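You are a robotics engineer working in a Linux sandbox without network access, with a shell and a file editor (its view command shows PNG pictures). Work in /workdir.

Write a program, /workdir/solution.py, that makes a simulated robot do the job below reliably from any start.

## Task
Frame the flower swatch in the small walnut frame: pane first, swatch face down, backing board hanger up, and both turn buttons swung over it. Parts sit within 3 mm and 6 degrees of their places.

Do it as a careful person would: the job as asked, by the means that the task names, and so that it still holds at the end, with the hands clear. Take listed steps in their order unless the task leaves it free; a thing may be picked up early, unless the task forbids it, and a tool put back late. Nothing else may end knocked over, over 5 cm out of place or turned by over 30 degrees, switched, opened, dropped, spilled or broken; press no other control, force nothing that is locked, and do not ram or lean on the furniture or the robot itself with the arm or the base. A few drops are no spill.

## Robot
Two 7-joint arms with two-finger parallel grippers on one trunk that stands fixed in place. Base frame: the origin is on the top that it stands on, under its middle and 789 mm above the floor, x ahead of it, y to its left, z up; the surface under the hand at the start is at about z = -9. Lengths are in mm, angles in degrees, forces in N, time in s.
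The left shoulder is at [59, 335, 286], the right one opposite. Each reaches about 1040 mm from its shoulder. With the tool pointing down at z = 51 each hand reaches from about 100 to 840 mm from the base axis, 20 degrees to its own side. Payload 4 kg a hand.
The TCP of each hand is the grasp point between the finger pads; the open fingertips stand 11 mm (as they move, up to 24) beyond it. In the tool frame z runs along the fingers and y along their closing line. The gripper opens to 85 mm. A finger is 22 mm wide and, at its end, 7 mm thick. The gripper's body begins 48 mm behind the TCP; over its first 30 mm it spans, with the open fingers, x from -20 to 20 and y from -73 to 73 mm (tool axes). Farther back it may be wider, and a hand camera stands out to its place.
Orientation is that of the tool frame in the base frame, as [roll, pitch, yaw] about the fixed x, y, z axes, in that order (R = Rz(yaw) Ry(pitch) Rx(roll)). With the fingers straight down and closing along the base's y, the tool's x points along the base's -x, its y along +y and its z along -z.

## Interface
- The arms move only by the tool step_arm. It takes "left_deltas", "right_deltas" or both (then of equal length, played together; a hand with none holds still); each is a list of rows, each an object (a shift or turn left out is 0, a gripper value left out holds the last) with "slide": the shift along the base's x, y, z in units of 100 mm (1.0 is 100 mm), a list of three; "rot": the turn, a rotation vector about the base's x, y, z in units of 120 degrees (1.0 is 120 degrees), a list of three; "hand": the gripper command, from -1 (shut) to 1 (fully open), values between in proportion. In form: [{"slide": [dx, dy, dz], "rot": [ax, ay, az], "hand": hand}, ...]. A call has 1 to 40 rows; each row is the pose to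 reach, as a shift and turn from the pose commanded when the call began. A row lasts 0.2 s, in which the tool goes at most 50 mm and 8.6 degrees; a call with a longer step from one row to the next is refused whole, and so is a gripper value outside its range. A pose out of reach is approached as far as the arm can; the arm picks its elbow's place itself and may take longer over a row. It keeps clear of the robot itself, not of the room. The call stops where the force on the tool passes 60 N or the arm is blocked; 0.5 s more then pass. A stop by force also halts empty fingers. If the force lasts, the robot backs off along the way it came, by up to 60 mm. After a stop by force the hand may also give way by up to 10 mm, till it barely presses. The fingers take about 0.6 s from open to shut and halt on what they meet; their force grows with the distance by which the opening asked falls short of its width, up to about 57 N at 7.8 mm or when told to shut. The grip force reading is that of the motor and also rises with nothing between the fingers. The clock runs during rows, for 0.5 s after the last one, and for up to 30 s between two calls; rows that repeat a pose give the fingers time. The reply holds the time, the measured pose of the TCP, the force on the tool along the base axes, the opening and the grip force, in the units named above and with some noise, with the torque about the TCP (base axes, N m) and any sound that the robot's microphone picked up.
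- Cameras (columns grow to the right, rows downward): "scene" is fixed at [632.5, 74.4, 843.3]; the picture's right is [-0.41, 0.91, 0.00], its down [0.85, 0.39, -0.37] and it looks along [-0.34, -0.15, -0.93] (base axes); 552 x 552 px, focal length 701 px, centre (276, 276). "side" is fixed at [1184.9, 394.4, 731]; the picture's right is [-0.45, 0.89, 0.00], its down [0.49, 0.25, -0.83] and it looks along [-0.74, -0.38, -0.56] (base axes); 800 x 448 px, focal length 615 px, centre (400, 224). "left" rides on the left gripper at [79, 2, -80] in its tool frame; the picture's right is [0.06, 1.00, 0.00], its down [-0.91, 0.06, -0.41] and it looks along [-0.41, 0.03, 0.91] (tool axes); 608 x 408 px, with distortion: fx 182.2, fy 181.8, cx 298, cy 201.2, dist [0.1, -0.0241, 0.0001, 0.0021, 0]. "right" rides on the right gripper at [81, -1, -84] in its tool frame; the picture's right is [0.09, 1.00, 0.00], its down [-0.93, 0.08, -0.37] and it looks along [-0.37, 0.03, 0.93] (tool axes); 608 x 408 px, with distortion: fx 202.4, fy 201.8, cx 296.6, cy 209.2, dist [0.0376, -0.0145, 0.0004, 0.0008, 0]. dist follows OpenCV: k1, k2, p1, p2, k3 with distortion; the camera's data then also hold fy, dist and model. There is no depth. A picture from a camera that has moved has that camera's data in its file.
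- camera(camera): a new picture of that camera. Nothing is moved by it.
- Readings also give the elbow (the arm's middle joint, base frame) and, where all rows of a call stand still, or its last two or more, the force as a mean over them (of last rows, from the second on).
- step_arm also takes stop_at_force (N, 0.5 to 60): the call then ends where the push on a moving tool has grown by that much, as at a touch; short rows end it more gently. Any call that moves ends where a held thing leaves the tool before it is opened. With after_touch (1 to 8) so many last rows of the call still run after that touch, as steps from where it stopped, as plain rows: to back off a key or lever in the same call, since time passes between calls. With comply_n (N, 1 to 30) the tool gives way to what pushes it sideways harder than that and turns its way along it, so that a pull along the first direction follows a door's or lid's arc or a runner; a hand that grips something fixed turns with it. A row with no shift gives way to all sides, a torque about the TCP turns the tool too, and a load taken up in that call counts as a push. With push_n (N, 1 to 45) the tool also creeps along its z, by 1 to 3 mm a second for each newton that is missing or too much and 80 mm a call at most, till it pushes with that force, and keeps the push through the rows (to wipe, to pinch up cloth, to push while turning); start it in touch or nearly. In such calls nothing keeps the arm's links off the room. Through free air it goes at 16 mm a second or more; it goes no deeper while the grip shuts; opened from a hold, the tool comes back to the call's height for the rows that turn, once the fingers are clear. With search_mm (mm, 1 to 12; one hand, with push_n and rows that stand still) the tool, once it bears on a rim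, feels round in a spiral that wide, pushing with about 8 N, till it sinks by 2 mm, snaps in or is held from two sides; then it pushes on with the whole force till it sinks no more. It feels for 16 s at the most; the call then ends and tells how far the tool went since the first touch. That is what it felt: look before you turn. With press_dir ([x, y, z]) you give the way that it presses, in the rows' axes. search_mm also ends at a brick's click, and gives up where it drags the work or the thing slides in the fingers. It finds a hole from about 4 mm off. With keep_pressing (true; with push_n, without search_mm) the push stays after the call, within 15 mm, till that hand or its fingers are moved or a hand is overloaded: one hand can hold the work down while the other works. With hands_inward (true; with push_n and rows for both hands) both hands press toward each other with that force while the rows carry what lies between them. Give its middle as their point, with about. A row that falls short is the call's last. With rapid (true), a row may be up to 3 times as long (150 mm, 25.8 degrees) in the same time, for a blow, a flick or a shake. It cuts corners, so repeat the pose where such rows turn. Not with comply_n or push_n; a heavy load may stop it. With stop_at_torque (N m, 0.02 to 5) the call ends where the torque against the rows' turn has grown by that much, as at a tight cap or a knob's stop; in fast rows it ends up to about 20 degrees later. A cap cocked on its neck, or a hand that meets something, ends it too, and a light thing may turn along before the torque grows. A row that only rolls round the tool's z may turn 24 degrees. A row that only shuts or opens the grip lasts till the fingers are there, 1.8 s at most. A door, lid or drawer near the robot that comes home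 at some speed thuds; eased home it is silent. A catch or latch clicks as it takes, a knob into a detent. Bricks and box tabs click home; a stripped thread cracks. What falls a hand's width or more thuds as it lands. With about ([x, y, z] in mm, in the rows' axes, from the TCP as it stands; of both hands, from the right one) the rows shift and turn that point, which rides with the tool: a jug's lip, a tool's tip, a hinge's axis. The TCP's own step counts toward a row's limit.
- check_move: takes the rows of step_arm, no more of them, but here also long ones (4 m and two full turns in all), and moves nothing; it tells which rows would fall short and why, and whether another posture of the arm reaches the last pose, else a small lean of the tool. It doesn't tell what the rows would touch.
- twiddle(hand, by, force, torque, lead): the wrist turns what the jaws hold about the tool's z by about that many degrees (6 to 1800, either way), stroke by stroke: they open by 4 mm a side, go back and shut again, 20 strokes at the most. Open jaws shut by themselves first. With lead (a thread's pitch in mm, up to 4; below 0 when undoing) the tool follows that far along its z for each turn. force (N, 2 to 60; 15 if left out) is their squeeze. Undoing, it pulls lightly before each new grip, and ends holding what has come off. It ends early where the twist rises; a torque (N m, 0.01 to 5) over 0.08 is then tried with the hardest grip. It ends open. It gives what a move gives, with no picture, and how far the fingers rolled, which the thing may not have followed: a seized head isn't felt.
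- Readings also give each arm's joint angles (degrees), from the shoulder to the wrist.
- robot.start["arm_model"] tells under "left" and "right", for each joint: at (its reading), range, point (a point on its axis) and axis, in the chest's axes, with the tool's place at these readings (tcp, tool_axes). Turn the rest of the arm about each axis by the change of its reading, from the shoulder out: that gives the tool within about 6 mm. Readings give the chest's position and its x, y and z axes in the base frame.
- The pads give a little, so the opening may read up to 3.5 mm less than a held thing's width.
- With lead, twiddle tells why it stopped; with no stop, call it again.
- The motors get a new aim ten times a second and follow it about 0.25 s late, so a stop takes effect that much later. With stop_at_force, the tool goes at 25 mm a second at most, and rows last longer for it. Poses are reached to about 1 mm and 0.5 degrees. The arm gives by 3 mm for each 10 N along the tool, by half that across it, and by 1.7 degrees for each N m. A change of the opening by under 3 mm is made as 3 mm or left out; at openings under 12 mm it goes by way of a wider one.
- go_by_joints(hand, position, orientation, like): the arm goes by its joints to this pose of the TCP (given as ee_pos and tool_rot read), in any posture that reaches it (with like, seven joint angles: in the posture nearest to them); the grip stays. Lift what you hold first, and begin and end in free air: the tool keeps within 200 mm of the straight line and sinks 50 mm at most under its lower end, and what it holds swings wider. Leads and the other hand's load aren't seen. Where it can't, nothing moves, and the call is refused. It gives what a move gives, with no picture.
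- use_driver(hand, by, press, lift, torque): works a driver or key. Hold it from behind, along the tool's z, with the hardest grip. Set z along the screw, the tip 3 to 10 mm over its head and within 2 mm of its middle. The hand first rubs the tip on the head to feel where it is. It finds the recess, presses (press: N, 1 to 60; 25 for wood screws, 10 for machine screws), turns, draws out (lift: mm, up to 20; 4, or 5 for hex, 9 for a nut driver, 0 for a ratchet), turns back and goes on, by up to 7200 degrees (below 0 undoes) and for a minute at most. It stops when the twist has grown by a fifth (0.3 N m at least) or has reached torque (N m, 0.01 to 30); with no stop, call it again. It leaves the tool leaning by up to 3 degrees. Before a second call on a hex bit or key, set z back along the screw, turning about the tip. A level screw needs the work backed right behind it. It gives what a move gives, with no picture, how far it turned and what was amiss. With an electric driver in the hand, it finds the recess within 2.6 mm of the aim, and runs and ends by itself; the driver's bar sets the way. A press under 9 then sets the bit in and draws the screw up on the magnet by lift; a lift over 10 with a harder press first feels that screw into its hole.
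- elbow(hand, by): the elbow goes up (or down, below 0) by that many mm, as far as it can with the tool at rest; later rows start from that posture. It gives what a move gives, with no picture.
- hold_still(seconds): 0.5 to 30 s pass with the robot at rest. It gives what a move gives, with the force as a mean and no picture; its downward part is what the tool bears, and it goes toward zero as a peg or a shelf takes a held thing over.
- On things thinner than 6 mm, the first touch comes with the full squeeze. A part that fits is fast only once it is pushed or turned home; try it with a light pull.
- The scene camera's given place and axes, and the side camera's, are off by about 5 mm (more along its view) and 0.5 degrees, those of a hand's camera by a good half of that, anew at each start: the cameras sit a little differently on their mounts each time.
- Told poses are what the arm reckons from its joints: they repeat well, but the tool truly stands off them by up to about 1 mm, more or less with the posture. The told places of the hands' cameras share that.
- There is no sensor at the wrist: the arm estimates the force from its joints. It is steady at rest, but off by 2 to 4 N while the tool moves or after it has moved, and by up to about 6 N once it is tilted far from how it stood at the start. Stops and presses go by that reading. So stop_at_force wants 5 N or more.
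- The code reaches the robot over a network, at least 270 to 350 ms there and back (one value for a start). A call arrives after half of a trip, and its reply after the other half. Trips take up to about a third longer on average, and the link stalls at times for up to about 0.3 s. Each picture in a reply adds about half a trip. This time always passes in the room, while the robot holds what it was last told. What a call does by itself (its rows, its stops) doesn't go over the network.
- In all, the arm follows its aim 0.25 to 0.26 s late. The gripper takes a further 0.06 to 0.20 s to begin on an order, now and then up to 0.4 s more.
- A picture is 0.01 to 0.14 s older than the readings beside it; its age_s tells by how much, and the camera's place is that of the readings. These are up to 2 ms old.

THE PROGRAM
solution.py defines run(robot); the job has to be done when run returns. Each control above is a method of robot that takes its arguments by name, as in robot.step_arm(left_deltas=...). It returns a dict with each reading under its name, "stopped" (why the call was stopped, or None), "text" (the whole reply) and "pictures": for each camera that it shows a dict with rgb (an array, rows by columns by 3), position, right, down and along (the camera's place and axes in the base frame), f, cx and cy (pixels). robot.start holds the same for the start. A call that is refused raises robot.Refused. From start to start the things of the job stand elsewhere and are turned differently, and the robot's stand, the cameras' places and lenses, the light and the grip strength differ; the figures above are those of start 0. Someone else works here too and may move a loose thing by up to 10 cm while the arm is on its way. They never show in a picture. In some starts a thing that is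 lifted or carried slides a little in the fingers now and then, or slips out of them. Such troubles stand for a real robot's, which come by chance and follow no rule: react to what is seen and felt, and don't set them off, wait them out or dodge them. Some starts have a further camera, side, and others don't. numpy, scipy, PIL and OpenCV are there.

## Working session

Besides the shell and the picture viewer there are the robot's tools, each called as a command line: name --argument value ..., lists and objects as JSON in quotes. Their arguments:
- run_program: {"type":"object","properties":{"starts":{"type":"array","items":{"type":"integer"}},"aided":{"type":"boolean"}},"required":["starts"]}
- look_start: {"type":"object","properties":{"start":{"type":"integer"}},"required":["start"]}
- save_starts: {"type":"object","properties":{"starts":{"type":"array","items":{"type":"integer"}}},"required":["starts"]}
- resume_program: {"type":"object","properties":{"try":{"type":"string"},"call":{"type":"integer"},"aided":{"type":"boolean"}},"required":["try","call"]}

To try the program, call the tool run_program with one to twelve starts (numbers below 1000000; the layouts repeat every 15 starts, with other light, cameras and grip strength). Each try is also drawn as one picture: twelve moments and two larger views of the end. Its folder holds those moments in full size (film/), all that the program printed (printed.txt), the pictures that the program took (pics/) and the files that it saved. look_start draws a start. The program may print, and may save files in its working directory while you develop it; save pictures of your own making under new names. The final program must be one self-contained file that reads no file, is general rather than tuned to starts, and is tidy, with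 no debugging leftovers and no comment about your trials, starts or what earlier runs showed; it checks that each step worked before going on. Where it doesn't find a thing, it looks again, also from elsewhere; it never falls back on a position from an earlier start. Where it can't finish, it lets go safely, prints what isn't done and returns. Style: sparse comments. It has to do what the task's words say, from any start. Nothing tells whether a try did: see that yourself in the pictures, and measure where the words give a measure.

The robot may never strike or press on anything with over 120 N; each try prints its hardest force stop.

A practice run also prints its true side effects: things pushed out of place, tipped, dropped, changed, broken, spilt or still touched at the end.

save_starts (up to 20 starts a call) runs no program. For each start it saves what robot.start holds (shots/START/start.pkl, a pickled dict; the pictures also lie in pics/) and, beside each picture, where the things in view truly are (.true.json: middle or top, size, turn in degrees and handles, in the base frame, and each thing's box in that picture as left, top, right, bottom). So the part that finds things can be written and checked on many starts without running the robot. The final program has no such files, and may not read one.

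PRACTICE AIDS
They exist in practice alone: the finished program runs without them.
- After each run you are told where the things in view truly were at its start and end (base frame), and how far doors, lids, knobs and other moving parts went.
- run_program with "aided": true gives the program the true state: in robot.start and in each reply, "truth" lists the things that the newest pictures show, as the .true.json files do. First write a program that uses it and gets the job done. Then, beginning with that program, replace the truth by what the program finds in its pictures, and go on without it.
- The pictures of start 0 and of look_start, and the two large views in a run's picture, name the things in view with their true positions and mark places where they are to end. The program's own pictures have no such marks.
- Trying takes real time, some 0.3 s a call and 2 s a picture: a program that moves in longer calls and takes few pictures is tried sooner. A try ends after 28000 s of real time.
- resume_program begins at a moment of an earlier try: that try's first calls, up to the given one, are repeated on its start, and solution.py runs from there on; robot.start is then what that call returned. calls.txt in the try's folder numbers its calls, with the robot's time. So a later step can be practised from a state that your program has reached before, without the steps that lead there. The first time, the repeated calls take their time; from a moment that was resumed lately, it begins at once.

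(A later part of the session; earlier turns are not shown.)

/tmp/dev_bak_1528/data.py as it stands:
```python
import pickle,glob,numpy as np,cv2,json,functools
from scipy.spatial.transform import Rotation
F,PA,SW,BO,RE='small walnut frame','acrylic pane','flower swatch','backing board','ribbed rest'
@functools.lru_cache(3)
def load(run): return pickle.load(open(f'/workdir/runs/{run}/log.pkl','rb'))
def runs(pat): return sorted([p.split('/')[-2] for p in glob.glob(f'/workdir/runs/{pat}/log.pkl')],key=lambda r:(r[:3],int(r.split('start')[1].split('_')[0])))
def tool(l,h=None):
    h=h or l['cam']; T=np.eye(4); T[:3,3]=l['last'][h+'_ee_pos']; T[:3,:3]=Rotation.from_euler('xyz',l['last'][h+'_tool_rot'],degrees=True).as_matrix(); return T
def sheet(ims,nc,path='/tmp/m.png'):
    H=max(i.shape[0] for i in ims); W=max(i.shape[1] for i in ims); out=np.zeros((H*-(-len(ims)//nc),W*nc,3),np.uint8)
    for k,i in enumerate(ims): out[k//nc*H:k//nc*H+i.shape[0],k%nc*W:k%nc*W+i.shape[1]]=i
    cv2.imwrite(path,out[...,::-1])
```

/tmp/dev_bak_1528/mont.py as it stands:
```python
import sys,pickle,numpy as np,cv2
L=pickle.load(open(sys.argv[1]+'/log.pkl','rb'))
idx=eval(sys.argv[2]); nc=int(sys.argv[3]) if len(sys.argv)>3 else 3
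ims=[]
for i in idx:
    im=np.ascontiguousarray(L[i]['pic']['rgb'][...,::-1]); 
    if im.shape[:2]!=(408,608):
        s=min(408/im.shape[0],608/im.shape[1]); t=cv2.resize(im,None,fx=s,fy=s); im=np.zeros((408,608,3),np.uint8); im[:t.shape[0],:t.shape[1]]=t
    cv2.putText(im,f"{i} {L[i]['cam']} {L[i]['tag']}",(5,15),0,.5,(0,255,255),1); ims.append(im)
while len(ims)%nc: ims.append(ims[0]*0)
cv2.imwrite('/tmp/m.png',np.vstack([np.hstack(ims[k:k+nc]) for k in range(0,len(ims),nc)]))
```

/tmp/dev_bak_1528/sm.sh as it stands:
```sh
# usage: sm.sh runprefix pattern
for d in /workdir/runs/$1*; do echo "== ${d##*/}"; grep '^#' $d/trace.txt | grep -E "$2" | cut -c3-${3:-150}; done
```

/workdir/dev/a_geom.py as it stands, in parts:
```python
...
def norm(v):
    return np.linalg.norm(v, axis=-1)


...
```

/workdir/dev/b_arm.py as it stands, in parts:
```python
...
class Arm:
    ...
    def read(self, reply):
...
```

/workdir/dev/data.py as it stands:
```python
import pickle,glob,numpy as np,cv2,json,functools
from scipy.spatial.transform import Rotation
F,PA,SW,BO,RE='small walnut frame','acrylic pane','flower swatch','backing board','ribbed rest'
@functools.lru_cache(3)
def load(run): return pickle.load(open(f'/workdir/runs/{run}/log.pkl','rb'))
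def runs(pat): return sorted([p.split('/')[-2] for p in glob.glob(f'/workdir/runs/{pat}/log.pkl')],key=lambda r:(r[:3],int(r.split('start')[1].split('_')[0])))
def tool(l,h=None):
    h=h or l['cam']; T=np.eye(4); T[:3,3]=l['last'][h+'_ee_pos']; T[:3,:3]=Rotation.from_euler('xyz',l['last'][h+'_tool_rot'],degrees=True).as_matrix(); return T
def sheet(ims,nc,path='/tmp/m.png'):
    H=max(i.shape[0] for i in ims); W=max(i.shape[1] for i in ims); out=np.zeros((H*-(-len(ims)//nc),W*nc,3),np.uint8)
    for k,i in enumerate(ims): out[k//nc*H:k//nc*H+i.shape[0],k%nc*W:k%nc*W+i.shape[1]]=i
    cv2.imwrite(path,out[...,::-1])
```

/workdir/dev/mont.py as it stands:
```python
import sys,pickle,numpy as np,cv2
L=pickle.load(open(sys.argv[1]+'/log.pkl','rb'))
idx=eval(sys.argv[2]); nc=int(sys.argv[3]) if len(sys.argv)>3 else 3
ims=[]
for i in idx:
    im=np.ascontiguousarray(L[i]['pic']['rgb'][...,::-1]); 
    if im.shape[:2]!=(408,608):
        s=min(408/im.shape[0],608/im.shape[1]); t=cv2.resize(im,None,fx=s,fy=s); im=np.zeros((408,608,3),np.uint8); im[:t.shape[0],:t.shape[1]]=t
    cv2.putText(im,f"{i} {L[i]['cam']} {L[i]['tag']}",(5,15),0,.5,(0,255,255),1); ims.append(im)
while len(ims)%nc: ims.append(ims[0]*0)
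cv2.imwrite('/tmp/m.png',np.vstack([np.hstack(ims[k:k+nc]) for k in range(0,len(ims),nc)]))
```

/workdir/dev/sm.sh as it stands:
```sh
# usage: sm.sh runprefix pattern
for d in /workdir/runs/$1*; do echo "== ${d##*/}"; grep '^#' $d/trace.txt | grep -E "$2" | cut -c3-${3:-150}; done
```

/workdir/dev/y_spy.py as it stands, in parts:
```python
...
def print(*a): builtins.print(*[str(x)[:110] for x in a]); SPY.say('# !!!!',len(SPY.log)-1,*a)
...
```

run_program --starts '[10500,21301,210311,305]' --aided true

```text
start 10500: the program ran to its end; ended at 888 s after 423 calls; force stops 0; side effects: none; picture: runs/037_start10500/film.png
truly, at the start (base frame, mm): small walnut frame middle [413.0, 30.0, -2.0], turned -134.0 degrees; acrylic pane middle [581.0, -33.0, 7.0], turned -33.0 degrees; flower swatch middle [440.0, -157.0, 8.0], turned 131.0 degrees; backing board middle [582.0, -38.0, 15.0], turned 75.0 degrees; left turn button middle [443.0, 75.0, 9.0], turned to 0.0 degrees (shut 90.0, open 0.0); pen pot middle [278.0, -240.0, 40.0], turned 163.0 degrees; small canvas middle [277.0, 166.0, 0.0], turned 48.0 degrees; ribbed rest middle [508.0, -98.0, -1.0], turned 41.0 degrees; right turn button middle [384.0, -14.0, 9.0], turned to 0.0 degrees (shut 90.0, open 0.0); teal dotted cotton middle [277.0, 167.0, -9.0], its own corners [[287.0, -27.0, -9.0], [469.0, 173.0, -9.0], [269.0, 357.0, -9.0], [87.0, 157.0, -8.0]], 100% lying open
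truly, at the end (base frame, mm): small walnut frame middle [414.0, 29.0, -2.0], turned -131.0 degrees; acrylic pane middle [414.0, 29.0, -4.0], turned -131.0 degrees; flower swatch middle [413.0, 29.0, -2.0], turned 49.0 degrees; backing board middle [415.0, 29.0, 7.0], turned -131.0 degrees; pen pot middle [278.0, -240.0, 40.0], turned 163.0 degrees; small canvas middle [277.0, 166.0, 0.0], turned 48.0 degrees; teal dotted cotton middle [277.0, 167.0, -9.0], its own corners [[287.0, -27.0, -9.0], [469.0, 173.0, -9.0], [269.0, 357.0, -9.0], [87.0, 157.0, -8.0]], 100% lying open; sponge middle [188.0, 390.0, 7.0]; ribbed rest middle [509.0, -97.0, -1.0], turned 41.0 degrees; left turn button middle [441.0, 63.0, 9.0], turned to 80.0 degrees (shut 90.0, open 0.0); right turn button middle [386.0, -3.0, 9.0], turned to 88.0 degrees (shut 90.0, open 0.0)
truly, parts that move: left turn button turns from 90 (shut) to 0 (open) degrees: 0 at the start, 0 to 80 on the way, 80 at the end; right turn button turns from 90 (shut) to 0 (open) degrees: 0 at the start, 0 to 88.1 on the way, 88 at the end
Trying again: a pose was out of reach
The swatch is framed.

start 21301: the program ran to its end; ended at 418 s after 221 calls; force stops 0; side effects: none; picture: runs/037_start21301/film.png
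truly, at the start (base frame, mm): small walnut frame middle [399.0, -21.0, 1.0], turned -127.0 degrees; acrylic pane middle [553.0, -7.0, 11.0], turned -25.0 degrees; flower swatch middle [456.0, -144.0, 12.0], turned 146.0 degrees; backing board middle [345.0, 71.0, 2.0], turned 46.0 degrees; left turn button middle [423.0, 28.0, 13.0], turned to 0.0 degrees (shut 90.0, open 0.0); pen pot middle [285.0, -262.0, 44.0], turned -125.0 degrees; right turn button middle [375.0, -70.0, 13.0], turned to 0.0 degrees (shut 90.0, open 0.0); small canvas middle [259.0, 178.0, 3.0], turned 52.0 degrees; teal dotted cotton middle [259.0, 179.0, -5.0], its own corners [[283.0, -14.0, -5.0], [449.0, 199.0, -5.0], [237.0, 368.0, -5.0], [70.0, 155.0, -5.0]], 100% lying open; ribbed rest middle [502.0, -76.0, 2.0], turned 56.0 degrees
truly, at the end (base frame, mm): small walnut frame middle [406.0, -22.0, 1.0], turned -127.0 degrees; acrylic pane middle [406.0, -23.0, 0.0], turned -128.0 degrees; flower swatch middle [406.0, -23.0, 2.0], turned 53.0 degrees; backing board middle [406.0, -22.0, 11.0], turned 52.0 degrees; pen pot middle [285.0, -262.0, 44.0], turned -125.0 degrees; sponge middle [130.0, 443.0, 11.0]; right turn button middle [380.0, -57.0, 13.0], turned to 90.6 degrees (shut 90.0, open 0.0); ribbed rest middle [502.0, -75.0, 2.0], turned 56.0 degrees; small canvas middle [259.0, 178.0, 3.0], turned 52.0 degrees; teal dotted cotton middle [259.0, 179.0, -5.0], its own corners [[283.0, -14.0, -5.0], [449.0, 199.0, -5.0], [237.0, 368.0, -5.0], [70.0, 155.0, -5.0]], 100% lying open; left turn button middle [432.0, 12.0, 13.0], turned to 89.6 degrees (shut 90.0, open 0.0)
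truly, parts that move: left turn button turns from 90 (shut) to 0 (open) degrees: 0 at the start, 0 to 89.6 on the way, 89.6 at the end; right turn button turns from 90 (shut) to 0 (open) degrees: 0 at the start, 0 to 90.6 on the way, 90.6 at the end
The swatch is framed.

start 210311: the program ran to its end; ended at 495 s after 248 calls; force stops 0; side effects: none; picture: runs/037_start210311/film.png
truly, at the start (base frame, mm): small walnut frame middle [389.0, 51.0, 5.0], turned 53.0 degrees; acrylic pane middle [503.0, -55.0, 17.0], turned -57.0 degrees; flower swatch middle [361.0, -154.0, 17.0], turned 126.0 degrees; backing board middle [407.0, 19.0, 18.0], turned -104.0 degrees; ribbed rest middle [430.0, -103.0, 7.0], turned 36.0 degrees; left turn button middle [367.0, 5.0, 16.0], turned to 0.0 degrees (shut 90.0, open 0.0); pen pot middle [229.0, -254.0, 48.0], turned -73.0 degrees; right turn button middle [411.0, 97.0, 16.0], turned to 0.0 degrees (shut 90.0, open 0.0); small canvas middle [229.0, 187.0, 8.0], turned 40.0 degrees; teal dotted cotton middle [229.0, 187.0, -1.0], its own corners [[211.0, -6.0, -1.0], [420.0, 166.0, -1.0], [249.0, 377.0, -1.0], [40.0, 205.0, 0.0]], 100% lying open
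truly, at the end (base frame, mm): small walnut frame middle [388.0, 52.0, 5.0], turned 55.0 degrees; acrylic pane middle [388.0, 53.0, 4.0], turned 55.0 degrees; flower swatch middle [388.0, 53.0, 6.0], turned -125.0 degrees; backing board middle [388.0, 53.0, 14.0], turned -125.0 degrees; right turn button middle [411.0, 85.0, 16.0], turned to 89.3 degrees (shut 90.0, open 0.0); pen pot middle [229.0, -254.0, 48.0], turned -73.0 degrees; small canvas middle [229.0, 187.0, 8.0], turned 40.0 degrees; teal dotted cotton middle [229.0, 187.0, -1.0], its own corners [[211.0, -6.0, -1.0], [420.0, 166.0, -1.0], [249.0, 377.0, -1.0], [40.0, 205.0, 0.0]], 100% lying open; sponge middle [171.0, 467.0, 15.0]; left turn button middle [366.0, 19.0, 16.0], turned to 88.8 degrees (shut 90.0, open 0.0)
truly, parts that move: left turn button turns from 90 (shut) to 0 (open) degrees: 0 at the start, 0 to 88.8 on the way, 88.8 at the end; right turn button turns from 90 (shut) to 0 (open) degrees: 0 at the start, 0 to 89.5 on the way, 89.3 at the end
Trying again: the frame is no longer in sight
The swatch is framed.

start 305: the program ran to its end; ended at 430 s after 210 calls; force stops 0; side effects: none; picture: runs/037_start305/film.png
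truly, at the start (base frame, mm): small walnut frame middle [359.0, -95.0, 6.0], turned 39.0 degrees; acrylic pane middle [496.0, -143.0, 15.0], turned 132.0 degrees; flower swatch middle [346.0, -237.0, 15.0], turned 122.0 degrees; backing board middle [420.0, -222.0, 22.0], turned -150.0 degrees; right turn button middle [394.0, -52.0, 18.0], turned to 0.0 degrees (shut 90.0, open 0.0); ribbed rest middle [424.0, -189.0, 6.0], turned 32.0 degrees; left turn button middle [323.0, -137.0, 18.0], turned to 0.0 degrees (shut 90.0, open 0.0); pen pot middle [248.0, -332.0, 48.0], turned 59.0 degrees; small canvas middle [255.0, 106.0, 8.0], turned 37.0 degrees; teal dotted cotton middle [255.0, 107.0, -1.0], its own corners [[228.0, -85.0, -1.0], [444.0, 77.0, -1.0], [282.0, 295.0, -1.0], [66.0, 133.0, 0.0]], 100% lying open
truly, at the end (base frame, mm): small walnut frame middle [359.0, -98.0, 6.0], turned 39.0 degrees; acrylic pane middle [360.0, -98.0, 4.0], turned -141.0 degrees; flower swatch middle [359.0, -99.0, 7.0], turned 39.0 degrees; backing board middle [359.0, -99.0, 15.0], turned -141.0 degrees; pen pot middle [248.0, -332.0, 48.0], turned 59.0 degrees; sponge middle [179.0, 376.0, 15.0]; small canvas middle [255.0, 106.0, 8.0], turned 37.0 degrees; teal dotted cotton middle [255.0, 107.0, -1.0], its own corners [[228.0, -85.0, -1.0], [444.0, 77.0, -1.0], [282.0, 295.0, -1.0], [66.0, 133.0, 0.0]], 100% lying open
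truly, parts that move: right turn button turns from 90 (shut) to 0 (open) degrees: 0 at the start, 0 to 90 on the way, 90 at the end; left turn button turns from 90 (shut) to 0 (open) degrees: 0 at the start, 0 to 89.9 on the way, 89.9 at the end
The swatch is framed.
```

```bash
cd /workdir/dev && cp final_v2.py ../solution.py; sh sm.sh 037_start10500 '.' 130 | grep -v -E 'approach|survey|map_tall'; sh sm.sh 037_start210311 '!!!!|frame_in' 130
```

```text
== 037_start10500
unwind right [-153.3, -19.5, -112.3, 98.4, -18.7, 74.6, 84.9] [-22.8, 9.6, -1.8, 99.8, 0.1, 70.2, 60.8]
12 find:frame sup0.78 s0.976 err[ 1.1  0.9 -0.1] yaw-0.3 tilt0.0/0 [1. 5.] [0.0, 0.0]
24 find:board sup0.93 s0.979 err[0.2 1.2 0.3] yaw-0.4 tilt0.6/0
25 take:board cost0.0 lean0 floorFalse w11.7 o11.7 sq8.0 [0.  0.  5.5]
26 in_hand:board err[ 1.1 -1.1  0.4] yaw0.3 tilt0.1/1
26 set_down:board
39 find:frame sup0.85 s0.976 err[ 0.2  1.1 -0.2] yaw-0.2 tilt0.0/0 [2. 0.] [0.0, 0.0]
41 find:pane sup0.99 s0.981 err[ 0.5  0.5 -0.2] yaw0.3 tilt0.4/0
41 refresh_rest sup0.83 err[ 5.9 -0.1 -0.6] yaw-0.1 tilt0.0/0
42 take:pane cost4.4 lean25 floorFalse w53.1 o53.3 sq6.0 [2.  0.  0.1]
43 in_hand:pane err[-0.7  0.8 -0.7] yaw-0.7 tilt1.7/2
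43 frame_in sup0.61 err[-0.6  0.3 -0.5] yaw-0.4 tilt0.0/0
44 in_hand:pane err[0.1 0.7 0.1] yaw0.6 tilt0.7/0
44 frame_in sup0.53 err[-0.1  0.3  0. ] yaw-0.4 tilt0.0/0
45 in_hand:pane err[-1.2  0.1 -0.3] yaw-0.1 tilt2.7/1
45 frame_in sup0.48 err[-0.1  0.4 -0.1] yaw-0.5 tilt0.0/0
46 in_hand:pane err[-1.2  0.1 -0.3] yaw0.7 tilt2.1/2
46 frame_in sup0.54 err[ 0.6 -0.1 -0.5] yaw-0.5 tilt0.0/0
46 drop_in:pane
48 find:frame sup0.75 s0.976 err[-0.2  1.1  0.5] yaw-0.3 tilt0.0/0 [ 1. -0.] [0.0, 0.0]
48 find:pane sup0.97 s0.978 err[0.  0.8 0.7] yaw-0.2 tilt5.7/6 REL [-1.7 -0.3  5.2] 0.1 5.7
48 nudge:pane
50 find:frame sup0.83 s0.975 err[-0.   1.3  0.4] yaw-0.2 tilt0.0/0 [2. 1.] [0.0, 0.0]
50 find:pane sup0.99 s0.979 err[0.6 0.6 1.3] yaw0.6 tilt0.1/0 REL [-0.8 -0.1  0.8] -0.2 0.1
50 find:frame sup0.81 s0.975 err[-0.   1.3  0.4] yaw-0.2 tilt0.0/0 [2. 1.] [0.0, 0.0]
52 find:swatch sup0.98 s0.982 err[0.8 0.3 0.4] yaw0.0 tilt0.4/0
52 refresh_rest sup0.96 err[ 6.  -0.   0.5] yaw-0.0 tilt0.0/0
53 pinched:swatch 3.1 [-0.9  2.3 -5.9]
53 scoop_up:swatch 44 1 6.8 0.0 -28 right
53 regrip
53 pinched:swatch 2.9 [  4.6   0.7 -14.3]
54 frame_in sup0.74 err[0.2 0.  0.1] yaw-0.3 tilt0.0/0
54 lay_in
56 find:frame sup0.71 s0.975 err[0.7 0.5 1. ] yaw-0.3 tilt0.0/0 [ 1. -1.] [0.0, 0.0]
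56 find:swatch sup0.96 s0.977 err[0.4 0.1 1.5] yaw-0.4 tilt0.7/180 REL [ 0.2 -0.7  0.9] -0.0 0.7
56 find:frame sup0.71 s0.974 err[0.7 0.5 1. ] yaw-0.3 tilt0.0/0 [ 1. -1.] [0.0, 0.0]
58 find:board sup0.99 s0.974 err[-0.1 -0.4  0.6] yaw0.2 tilt0.7/0
59 take:board cost3.5 lean28 floorFalse w11.7 o12.0 sq8.0 [ 0.   0.  10.7]
60 in_hand:board err[ 2.1  0.3 -0.3] yaw0.6 tilt0.4/0
60 frame_in sup0.54 err[ 4.3  0.  -0.2] yaw-0.4 tilt0.0/0
61 in_hand:board err[ 1.8  0.4 -0.3] yaw0.5 tilt0.1/0
61 frame_in sup0.51 err[ 4.5  0.1 -0.4] yaw-0.4 tilt0.0/0
62 in_hand:board err[-0.9  1.   0.2] yaw0.4 tilt1.9/0
62 frame_in sup0.66 err[ 0.4  0.2 -0.3] yaw-0.6 tilt0.0/0
63 in_hand:board err[-2.   0.2  0.3] yaw-0.2 tilt2.4/2
63 frame_in sup0.73 err[ 0.2  0.2 -0.2] yaw-0.5 tilt0.0/0
64 in_hand:board err[-1.2 -0.3  0.5] yaw0.4 tilt1.0/1
64 frame_in sup0.73 err[ 1.2  0.3 -0.2] yaw-0.4 tilt0.0/0
64 drop_in:board
!!!! 64 Trying again: a pose was out of reach
64 back_off
unwind right [-44.8, 63.6, -118.5, 98.5, -122.8, -110.9, 173.2] [-3.2, 9.9, -2.6, 99.8, 0.4, 70.4, 60.3]
66 find:frame sup0.69 s0.975 err[-0.3  0.6 -0.7] yaw-0.1 tilt0.0/0 [3. 1.] [0.0, 0.0]
66 find:board sup0.95 s0.976 err[-0.2  1.4  1.1] yaw-0.1 tilt3.5/3 REL [-6.  -0.4  2.9] -1.0 3.5
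67 take:board cost3.5 lean28 floorFalse w11.7 o12.0 sq8.0 [ 0.   0.  10.7]
68 in_hand:board err[ 2.7 -0.4  0.6] yaw-0.0 tilt0.2/0
68 frame_in sup0.66 err[ 1.1 -0.5  0. ] yaw-0.4 tilt0.0/0
69 in_hand:board err[-1.2 -0.6  0.6] yaw-0.4 tilt0.6/0
69 frame_in sup0.72 err[ 1.3 -0.5  0.1] yaw-0.5 tilt0.0/0
70 in_hand:board err[-1.4 -1.6  0.8] yaw0.6 tilt2.5/1
70 frame_in sup0.70 err[ 1.4 -0.7  0.3] yaw-0.3 tilt0.0/0
71 in_hand:board err[-0.9 -0.7  0.3] yaw0.4 tilt1.8/2
71 frame_in sup0.68 err[ 1.3 -0.3  0.2] yaw-0.5 tilt0.0/0
71 drop_in:board
73 find:frame sup0.75 s0.975 err[-0.1  0.6  0.5] yaw-0.1 tilt0.0/0 [2. 0.] [0.0, 0.0]
73 find:board sup0.95 s0.976 err[0.3 0.6 1.5] yaw-0.1 tilt2.4/3 REL [-2.2 -0.9  3.3] 0.1 2.4
74 take:board cost3.5 lean28 floorFalse w11.7 o12.0 sq8.0 [ 0.   0.  10.7]
75 in_hand:board err[-2.1  0.6  0.2] yaw-0.5 tilt0.7/1
75 frame_in sup0.50 err[ 0.7  0.2 -0.1] yaw-0.3 tilt0.0/0
76 in_hand:board err[-2.2 -0.8  0.9] yaw0.1 tilt2.7/0
76 frame_in sup0.63 err[0.8 0.  0.3] yaw-0.4 tilt0.0/0
77 in_hand:board err[-1.6 -0.4  0.9] yaw0.1 tilt2.6/2
77 frame_in sup0.67 err[ 1.  -0.   0.2] yaw-0.5 tilt0.0/0
78 in_hand:board err[-2.6 -1.2  0.8] yaw0.6 tilt2.2/0
78 frame_in sup0.66 err[ 1.  -0.1  0.2] yaw-0.6 tilt0.0/0
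78 drop_in:board
80 find:frame sup0.75 s0.975 err[0.  0.4 0.6] yaw-0.3 tilt0.0/0 [3. 1.] [0.0, 0.0]
80 find:board sup0.96 s0.977 err[0.4 0.3 1.4] yaw-0.2 tilt2.4/3 REL [-2.3 -1.   3.1] 0.1 2.4
81 take:board cost3.5 lean28 floorFalse w11.7 o12.0 sq8.0 [ 0.   0.  10.7]
82 in_hand:board err[1.2 0.2 0.7] yaw-0.3 tilt1.1/1
82 frame_in sup0.51 err[-0.2  0.  -0. ] yaw0.3 tilt0.0/0
83 in_hand:board err[-2.3  0.1  0.1] yaw0.7 tilt0.7/1
83 frame_in sup0.75 err[-0.1 -0.1 -0. ] yaw0.2 tilt0.0/0
84 in_hand:board err[-2.2  0.2  0.5] yaw0.1 tilt0.8/1
84 frame_in sup0.75 err[-0.   0.3 -0.2] yaw0.2 tilt0.0/0
84 drop_in:board
86 find:frame sup0.69 s0.975 err[0.4 1.  0.6] yaw0.3 tilt0.0/0 [1. 1.] [0.0, 0.0]
86 find:board sup0.97 s0.971 err[0.4 0.9 1.4] yaw0.3 tilt1.0/0 REL [ 0.7 -0.7  1.1] -0.1 1.0
86 find:frame sup0.69 s0.974 err[0.4 1.  0.6] yaw0.4 tilt0.0/0 [1. 1.] [0.0, 0.0]
86 find:board sup0.97 s0.971 err[0.4 0.9 1.4] yaw0.3 tilt1.0/0 REL [ 0.7 -0.7  1.1] -0.1 1.0
87 swing_button (1, 90) [1. 1.] [0.0, 88.0]
89 find:frame sup0.72 s0.975 err[0.4 1.1 0.1] yaw0.1 tilt0.0/0 [ 2. 85.] [0.0, 88.0]
89 find:frame sup0.72 s0.975 err[0.4 1.1 0.1] yaw0.1 tilt0.0/0 [ 2. 85.] [0.0, 88.0]
89 find:board sup0.95 s0.974 err[0.5 0.6 1. ] yaw0.0 tilt1.4/0 REL [ 0.4 -1.   0.7] -0.1 1.4
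90 swing_button (0, 90) [ 2. 85.] [44.5, 88.0]
92 find:frame sup0.65 s0.975 err[ 0.1  0.8 -1.1] yaw0.3 tilt0.0/0 [47. 94.] [44.5, 88.0]
92 find:frame sup0.65 s0.975 err[ 0.1  0.8 -1.1] yaw0.3 tilt0.0/0 [47. 94.] [44.5, 88.0]
92 find:board sup0.90 s0.971 err[-0.4  0.3  1.1] yaw-0.1 tilt1.3/0 REL [ 0.3 -1.2  0.9] -0.5 1.3
93 swing_button (0, 90) [47. 94.] [68.0, 88.0]
95 find:frame sup0.65 s0.975 err[-0.2  0.7 -0.9] yaw-0.1 tilt0.0/0 [70. 93.] [68.0, 88.0]
95 find:frame sup0.67 s0.975 err[-0.2  0.7 -0.9] yaw-0.1 tilt0.0/0 [70. 93.] [68.0, 88.0]
95 find:board sup0.90 s0.969 err[-0.8  0.3  1.2] yaw0.4 tilt1.4/0 REL [ 0.1 -1.   1.1] -0.5 1.4
96 swing_button (0, 90) [70. 93.] [80.0, 88.0]
98 find:frame sup0.74 s0.976 err[0.2 0.7 0. ] yaw-0.1 tilt0.0/0 [81. 89.] [80.0, 88.0]
98 find:frame sup0.74 s0.976 err[0.2 0.7 0. ] yaw-0.1 tilt0.0/0 [81. 89.] [80.0, 88.0]
98 find:board sup0.92 s0.973 err[-0.1  0.2  1.2] yaw-0.3 tilt1.4/0 REL [ 0.1 -0.8  1.3] -0.3 1.4
!!!! 98 The swatch is framed.
end 887.3
== 037_start210311
21 frame_in sup0.93 err[ 0.6 -0.5  0.1] yaw-0.0 tilt0.0/0
22 frame_in sup0.84 err[ 0.7 -0.6  0.3] yaw-0.0 tilt0.0/0
38 frame_in sup0.81 err[ 0.9 -0.4 -0.3] yaw-0.1 tilt0.0/0
44 frame_in sup0.55 err[0.2 0.1 0.3] yaw0.1 tilt0.0/0
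45 frame_in sup0.59 err[0.4 0.1 0.2] yaw-0.2 tilt0.0/0
!!!! 46 Trying again: the frame is no longer in sight
52 frame_in sup0.81 err[ 1.  -0.4  0.3] yaw0.1 tilt0.0/0
53 frame_in sup0.91 err[ 1.4 -0.3  0. ] yaw0.1 tilt0.0/0
54 frame_in sup0.84 err[ 1.3 -0.3  0.2] yaw0.1 tilt0.0/0
!!!! 62 The swatch is framed.
```

```bash
cd /workdir/dev && awk '/# 89 find:board/,/# 96 swing/' ../runs/037_start10500/trace.txt | grep -E 'check_move|^#|swing_button [lr]' | cut -c1-210 | head -40; sh sm.sh 037_start10500 'map_tall'; cat t50.py | head -30; python3 mont.py ../runs/037_start210311 '[44,45,46]' 3
```

```text
# 89 find:board sup0.95 s0.974 err[0.5 0.6 1. ] yaw0.0 tilt1.4/0 REL [ 0.4 -1.   0.7] -0.1 1.4
   check_move r 18 every row is in reach
# 90 approach:frame right
   swing_button r 5 t 788.6 [430.6, 84.4, 47.3] F [-1.0, 0.1, 1.5] o 14.0 0.0 [ 52  56 -21  78  49  67  46]
   swing_button r 7 t 790.9 [430.6, 84.6, 34.9] F [1.2, 0.1, 1.8] o 14.0 0.0 [ 52  58 -21  78  50  66  46]
   swing_button r 3 t 792.7 [430.6, 84.7, 35.3] F [0.9, -0.1, 2.0] o 2.9 59.9 [ 52  58 -21  78  50  66  46]
   swing_button r 2 t 794.0 [430.6, 84.7, 35.3] F [0.6, -0.7, 4.3] o 2.9 60.6 [ 52  58 -21  78  50  66  46]
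   swing_button r 18 t 798.4 [424.0, 68.0, 35.2] F [-0.6, -0.6, 3.7] o 2.9 59.9 [ 47  47 -21 106  77  39  57]
   swing_button r 2 t 799.9 [423.9, 67.0, 34.3] F [-0.9, 1.0, 1.0] o 14.0 0.1 [ 47  47 -21 106  77  39  56]
   swing_button r 5 t 801.7 [424.3, 67.5, 64.0] F [-2.0, -1.3, -0.7] o 14.0 0.0 [ 45  44 -23 105  73  41  62]
# 90 swing_button (0, 90) [ 2. 85.] [44.5, 88.0]
   check_move r 4 every row is in reach
# 92 find:frame sup0.65 s0.975 err[ 0.1  0.8 -1.1] yaw0.3 tilt0.0/0 [47. 94.] [44.5, 88.0]
# 92 find:frame sup0.65 s0.975 err[ 0.1  0.8 -1.1] yaw0.3 tilt0.0/0 [47. 94.] [44.5, 88.0]
# 92 find:board sup0.90 s0.971 err[-0.4  0.3  1.1] yaw-0.1 tilt1.3/0 REL [ 0.3 -1.2  0.9] -0.5 1.3
   check_move r 10 every row is in reach
# 93 approach:frame right
   swing_button r 5 t 818.2 [424.1, 67.0, 47.4] F [-0.5, -1.4, 0.4] o 13.5 0.0 [ 46  45 -21 107  76  38  60]
   swing_button r 8 t 820.6 [424.0, 66.7, 35.1] F [0.3, -0.9, 0.3] o 13.5 0.0 [ 47  47 -20 107  78  37  58]
   swing_button r 3 t 822.2 [424.1, 66.6, 35.3] F [0.3, -1.1, 0.5] o 2.9 60.3 [ 47  47 -20 107  78  37  58]
   swing_button r 2 t 823.5 [424.1, 66.6, 35.3] F [0.0, -1.3, 2.8] o 2.9 60.8 [ 47  47 -20 107  78  37  58]
   swing_button r 10 t 826.3 [426.1, 57.7, 35.0] F [0.4, -0.6, 3.0] o 2.9 60.5 [ 40  44 -19 116 102  25  60]
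   swing_button r 2 t 827.8 [426.0, 57.6, 34.0] F [-0.4, -0.8, 0.2] o 14.0 0.1 [ 40  44 -19 116 102  25  59]
   swing_button r 5 t 829.6 [426.7, 58.2, 64.2] F [-0.8, -1.7, -0.9] o 14.0 0.1 [ 40  40 -20 115  90  24  70]
# 93 swing_button (0, 90) [47. 94.] [68.0, 88.0]
   check_move r 5 every row is in reach
# 95 find:frame sup0.65 s0.975 err[-0.2  0.7 -0.9] yaw-0.1 tilt0.0/0 [70. 93.] [68.0, 88.0]
# 95 find:frame sup0.67 s0.975 err[-0.2  0.7 -0.9] yaw-0.1 tilt0.0/0 [70. 93.] [68.0, 88.0]
# 95 find:board sup0.90 s0.969 err[-0.8  0.3  1.2] yaw0.4 tilt1.4/0 REL [ 0.1 -1.   1.1] -0.5 1.4
   swing_button r 31 t 846.2 [426.5, -334.2, 286.0] F [0.4, 0.5, -0.4] o 84.8 0.0 [-12  10 -13 100   3  70  58]
   check_move l 11 every row is in reach
# 96 approach:frame left
   swing_button l 5 t 856.9 [426.7, 58.0, 46.8] F [2.3, 0.3, 0.7] o 14.3 0.0 [ 39  44 -24 111  68  49  39]
   swing_button l 7 t 859.1 [426.1, 56.9, 35.6] F [3.0, 0.3, 0.7] o 14.3 0.0 [ 40  46 -23 111  69  48  37]
   swing_button l 3 t 861.0 [426.1, 57.0, 35.7] F [3.3, 0.5, 0.8] o 2.9 60.2 [ 40  46 -23 111  69  48  37]
   swing_button l 2 t 862.2 [426.2, 56.9, 35.7] F [2.2, 1.1, 5.5] o 2.9 60.5 [ 40  46 -23 111  69  48  37]
   swing_button l 6 t 864.3 [428.5, 53.4, 35.5] F [0.5, 1.3, 5.0] o 2.9 60.4 [ 40  48 -23 106  62  53  35]
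   swing_button l 2 t 865.7 [428.5, 53.3, 33.5] F [1.3, 1.0, 0.9] o 14.0 0.1 [ 40  48 -23 106  62  53  35]
   swing_button l 5 t 867.5 [428.9, 53.4, 64.4] F [1.5, 0.8, 1.0] o 14.0 0.0 [ 39  44 -24 105  59  56  39]
# 96 swing_button (0, 90) [70. 93.] [80.0, 88.0]
== 037_start10500
10 map_tall_things 31 4 [489.9 -72.1  12.5]
22 map_tall_things 35 1 [676.8 -61.4 156. ]
37 map_tall_things 190 2 [225.3  20.  135.9]
exec(open('lib.py').read())
import sys
ims=[]
for r in runs(sys.argv[1]):
    L=load(r); l=L[-1]; P=l['tall']; im=np.full((400,480,3),255,np.uint8)
    px=lambda p:(int(200-p[1]/3),int(320-p[0]/3))
    for p in P[np.argsort(P[:,2])]:
        c=cv2.applyColorMap(np.uint8([[np.clip(p[2],0,255)]]),cv2.COLORMAP_JET)[0,0][::-1].tolist(); cv2.circle(im,px(p),2,c,-1)
    for n,t in L[12]['truth'].items():
        if 'size' in t and 'button' not in n and 'yaw' in t:
            T=flat_pose(t['centre'],t['yaw']); q=apply(T,np.array([[-1,-1,0],[1,-1,0],[1,1,0],[-1,1,0]])*np.array(t['size'])/2); cv2.polylines(im,[np.array([px(p) for p in q])],True,(0,0,0),1)
    for f in([59,335],[59,-335],[0,0]): cv2.circle(im,px(f),18,(255,0,255),1)
    ims.append(label(im,r))
sheet(ims,4)
```

View /tmp/m.png

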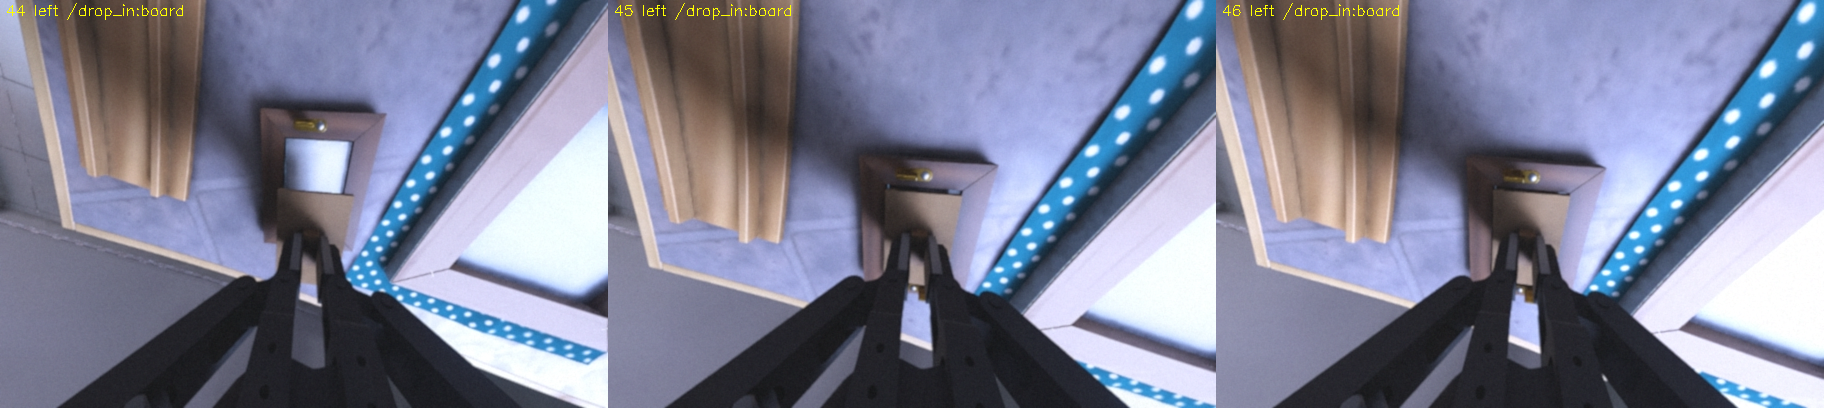

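```bash
cd /workdir/dev && cat lib.py | head -40; python3 t50.py '037_*'; python3 - <<'E'
exec(open('lib.py').read())
L=load(runs('037_start10500')[0]); P=L[-1]['tall']
from scipy.cluster.hierarchy import fclusterdata
c=fclusterdata(P,30,'distance')
for k in set(c): q=P[c==k]; print(len(q),q.min(0),q.max(0))
E
```

```text
import glob as _g
for _f in sorted(_g.glob('/workdir/dev/[a-h]_*.py')): exec(compile(open(_f).read(),_f,'exec'))
from data import *
np.set_printoptions(precision=2,suppress=True,linewidth=200)
def overlay(pic,view,shape,pose,scale,size=300,margin=12,extra=()):
    P=view.project(apply(pose,shape.edges[:,:2]*scale)); lo,hi=P.reshape(-1,2).min(0)-margin,P.reshape(-1,2).max(0)+margin; k=size/(hi-lo).max(); c=(lo+hi)/2
    im=cv2.warpAffine((255*(pic['rgb']/255)**.8).astype(np.uint8),np.array([[k,0,size/2-k*c[0]],[0,k,size/2-k*c[1]]]),(size,size),flags=cv2.INTER_CUBIC)
    for p in ((P.mean(1)-c)*k+size/2): cv2.circle(im,tuple((p*16).round().astype(int)),20,(255,0,0),-1,cv2.LINE_AA,4)
    for p in extra: cv2.circle(im,tuple((((view.project(p)-c)*k+size/2)*16).round().astype(int)),20,(0,255,0),-1,cv2.LINE_AA,4)
    return im
def label(im,t):
    im=np.ascontiguousarray(im); cv2.putText(im,t,(3,13),0,.42,(0,0,0),3); cv2.putText(im,t,(3,13),0,.42,(255,255,0),1); return im
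NAMES={'frame':F,'pane':PA,'swatch':SW,'board':BO,'rest':RE}
@functools.lru_cache(None)
def mount(r,h):
    M=[mount_error(View(l['pic']),tool(l),85) for l in load(r) if l['cam']==h and l['last'][h+'_opening']>84]
    return np.mean([m for m,s in M if s>.75] or [np.eye(4)],0)
def view_of(r,l):
    h=l['cam']
    if h in('scene','side'): return View(l['pic'])
    T=tool(l); v=View(l['pic'],hand_boxes(T,l['last'][h+'_opening'])); v.pose=T@mount(r,h)@inv(T)@v.pose; return v
def true_scale(l): t=l['truth']; return (t[F]['size'][0]+t[F]['size'][1]+t[PA]['size'][0])/(127+94.8+86.5)
def true_pose(l,n):
    t=l['truth'][NAMES[n]]; s=true_scale(l); h={'frame':-13.7,'pane':2,'swatch':2.7,'board':14.1,'rest':-t['size'][2]/s}[n]*s
    return flat_pose([*t['centre'][:2],(t['centre'][2]+sum(t['foot_top_z']))/3-h/2],t['yaw'])
def rectify(l,v,P,size,k):
    g=patch(size,0,(int(size[0]*k),int(size[1]*k))); g[:,1]*=-1; uv=v.project(apply(P,g)).reshape(int(size[1]*k),-1,2).astype(np.float32)
    return (255*(cv2.remap(l['pic']['rgb'],uv,None,cv2.INTER_CUBIC)/255)**.8).astype(np.uint8)
def pairs(L,tag):
    I=[i for i,l in enumerate(L) if l['tag']==tag and l['cam'] in('left','right')]
    return [(L[a],L[b]) for a,b in zip(I[::2],I[1::2])]

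def known(l,n): return Fit(*l['known'][n])
def bench(l):
    b=Job.__new__(Job); b.known={k:Fit(*v) for k,v in l['known'].items()}; b.scale=l['scale']; b.measures=[(b.scale,l["table"]+13.7*b.scale)]; b.table=l['table']; b.tall=l['tall']; b.buttons=[0,0]; return b
class FakeRobot:
    def __init__(s,start,last): s.start=dict(pickle.load(open(f'/workdir/shots/{start%15}/start.pkl','rb'))); s.start.update(last)
def arms_of(r,l): R=FakeRobot(int(r.split('start')[1].split('_')[0]),l['last']); return [Arm(R,'left'),Arm(R,'right')]
186 [ 230. -300.   50.] [ 330. -190.  100.]
4 [470.  50. 160.] [490.  60. 160.]
```

View /tmp/m.png

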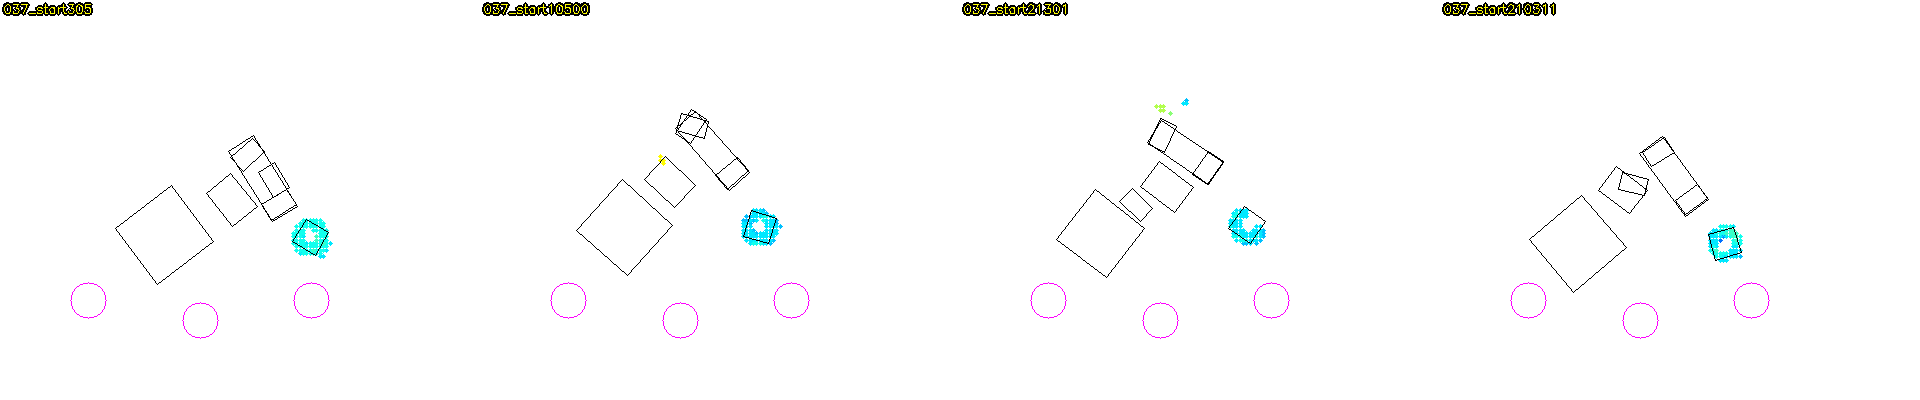

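```bash
cd /workdir/dev && cat > t70.py <<'E'
exec(open('lib.py').read())
from scipy.cluster.hierarchy import fclusterdata
tr=collections.defaultdict(list)
for r in runs('02[89]_*')+runs('03[0-37]_*'):
    try: L=load(r)
    except Exception: continue
    if len(L)<13: continue
    P=L[-1]['tall']
    if len(P)<2: continue
    c=fclusterdata(P,30,'distance'); T=L[-1]['truth']; T0=L[12]['truth']
    for k in set(c):
        q=P[c==k]; m=q.mean(0)
        near=[n for n,t in T.items() if n in('pen pot','glue bottle','sponge') and norm(m[:2]-t['centre'][:2])<70]
        if near: tr[near[0]].append(len(q))
        else: print(r,len(q),m.round(),np.ptp(q,axis=0),'to frame/rest',[int(norm(m[:2]-T0[n]['centre'][:2])) for n in(F,RE)])
    load.cache_clear() if hasattr(load,'cache_clear') else None
for k,v in tr.items(): print(k,sorted(v))
E
python3 t70.py
```

```text
028_start144 565 [  76. -323.  146.] [ 90. 110. 160.] to frame/rest [202, 297]
028_start144 1 [ 510. -130.  120.] [0. 0. 0.] to frame/rest [275, 225]
028_start144 1 [ 520. -260.  120.] [0. 0. 0.] to frame/rest [272, 154]
029_start138 175 [36.  3. 92.] [130.  90.  80.] to frame/rest [255, 424]
029_start138 492 [  69. -319.  124.] [120. 110. 180.] to frame/rest [345, 449]
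029_start138 1 [ 110. -270.  220.] [0. 0. 0.] to frame/rest [281, 389]
029_start144 5 [ 68. -44. 140.] [20. 10.  0.] to frame/rest [250, 404]
029_start144 135 [53.  2. 94.] [100. 100.  80.] to frame/rest [293, 446]
029_start144 582 [  68. -324.  127.] [120. 110. 170.] to frame/rest [211, 305]
029_start144 1 [ 190. -350.  220.] [0. 0. 0.] to frame/rest [146, 187]
029_start149 33 [  22. -345.  175.] [30. 70. 70.] to frame/rest [190, 267]
029_start149 289 [  78. -311.  134.] [110. 100. 170.] to frame/rest [128, 235]
029_start149 684 [-25.  -7. 116.] [200. 120. 180.] to frame/rest [362, 533]
029_start149 1 [-90. 100. 120.] [0. 0. 0.] to frame/rest [486, 657]
029_start150 36 [527. 117.  64.] [130. 160.  30.] to frame/rest [142, 215]
029_start150 418 [  81. -323.  117.] [120. 100. 160.] to frame/rest [484, 482]
029_start150 115 [28. 23. 69.] [120.  80.  70.] to frame/rest [384, 494]
029_start150 21 [-70. 463.  50.] [40. 60.  0.] to frame/rest [648, 805]
029_start150 331 [ 84. 325. 122.] [ 70. 120. 150.] to frame/rest [441, 598]
029_start157 350 [20.  7. 90.] [160. 100.  90.] to frame/rest [404, 543]
029_start157 129 [ 81. 314. 155.] [ 80. 110. 110.] to frame/rest [453, 555]
029_start159 510 [ -8.  -6. 111.] [190.  90. 150.] to frame/rest [333, 487]
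029_start159 346 [  85. -330.  125.] [ 80. 120. 150.] to frame/rest [200, 288]
029_start159 1 [ 190. -350.  230.] [0. 0. 0.] to frame/rest [146, 187]
029_start161 363 [-12.  -6. 111.] [200. 100. 150.] to frame/rest [405, 452]
029_start161 1 [ 30.   0. 220.] [0. 0. 0.] to frame/rest [362, 413]
029_start164 12 [ 28. 305.  64.] [20. 10. 30.] to frame/rest [618, 794]
029_start164 3 [100. 310.  77.] [ 0. 20. 10.] to frame/rest [607, 780]
029_start164 1 [180. 350.  50.] [0. 0. 0.] to frame/rest [638, 807]
029_start164 939 [-15.  -5. 115.] [220. 110. 180.] to frame/rest [358, 528]
029_start164 1 [-70.  70. 160.] [0. 0. 0.] to frame/rest [451, 621]
029_start164 3 [ -80. -320.  117.] [20.  0. 10.] to frame/rest [286, 370]
029_start164 5 [ 202. -476.   76.] [10. 10. 10.] to frame/rest [188, 68]
029_start164 3 [ 147. -423.  120.] [10. 10.  0.] to frame/rest [147, 122]
029_start164 530 [  61. -325.  158.] [130. 110. 180.] to frame/rest [149, 241]
030_start149 10 [-108.  -25.   99.] [10. 40. 20.] to frame/rest [408, 568]
030_start163 43 [225. 463.  67.] [60. 80. 10.] to frame/rest [671, 795]
030_start163 14 [-119.  -14.  105.] [40. 40. 20.] to frame/rest [466, 505]
030_start164 34 [-120.  -10.  104.] [50. 60. 40.] to frame/rest [427, 587]
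030_start179 7 [-123.   36.  174.] [10. 10. 30.] to frame/rest [460, 624]
030_start179 32 [-112.  -16.   98.] [20. 90. 20.] to frame/rest [416, 577]
030_start194 19 [185. 346.  62.] [30. 40. 10.] to frame/rest [634, 802]
031_start149 17 [-109.  -25.   96.] [20. 50. 30.] to frame/rest [409, 569]
031_start149 1 [-100.   50.  100.] [0. 0. 0.] to frame/rest [454, 622]
031_start162 20 [-117.  -12.  104.] [30. 50. 10.] to frame/rest [509, 539]
031_start163 19 [-117.  -13.  107.] [30. 50. 20.] to frame/rest [465, 505]
031_start164 41 [-110.    6.   98.] [ 30. 100.  40.] to frame/rest [431, 593]
031_start179 21 [-110.  -20.   98.] [20. 60. 20.] to frame/rest [413, 573]
031_start179 3 [-100.   47.   97.] [ 0. 10. 10.] to frame/rest [452, 619]
032_start174 3 [-113.  -20.  107.] [10. 20. 10.] to frame/rest [412, 565]
032_start174 6 [240. -62. 167.] [20. 30. 10.] to frame/rest [154, 280]
033_start151 41 [638. -12.  68.] [120.  90.  20.] to frame/rest [238, 149]
033_start155 16 [-112.  -14.  109.] [20. 60. 20.] to frame/rest [477, 563]
033_start160 12 [-117.   27.  103.] [40. 40. 20.] to frame/rest [460, 530]
033_start160 1 [-100.  -40.  100.] [0. 0. 0.] to frame/rest [441, 497]
037_start10500 4 [480.  55. 160.] [20. 10.  0.] to frame/rest [71, 155]
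037_start21301 4 [655. -78.  82.] [10. 10. 20.] to frame/rest [262, 153]
037_start21301 10 [634.  -6. 135.] [20. 40. 10.] to frame/rest [235, 149]
glue bottle [2, 113, 155, 200, 209, 232, 232, 232, 236, 254, 257, 259, 260, 267, 275, 282, 305, 308, 317, 332]
pen pot [19, 25, 28, 34, 52, 66, 67, 86, 90, 99, 100, 112, 115, 127, 128, 143, 144, 146, 157, 162, 164, 177, 186, 192, 202, 209, 209, 209]
```

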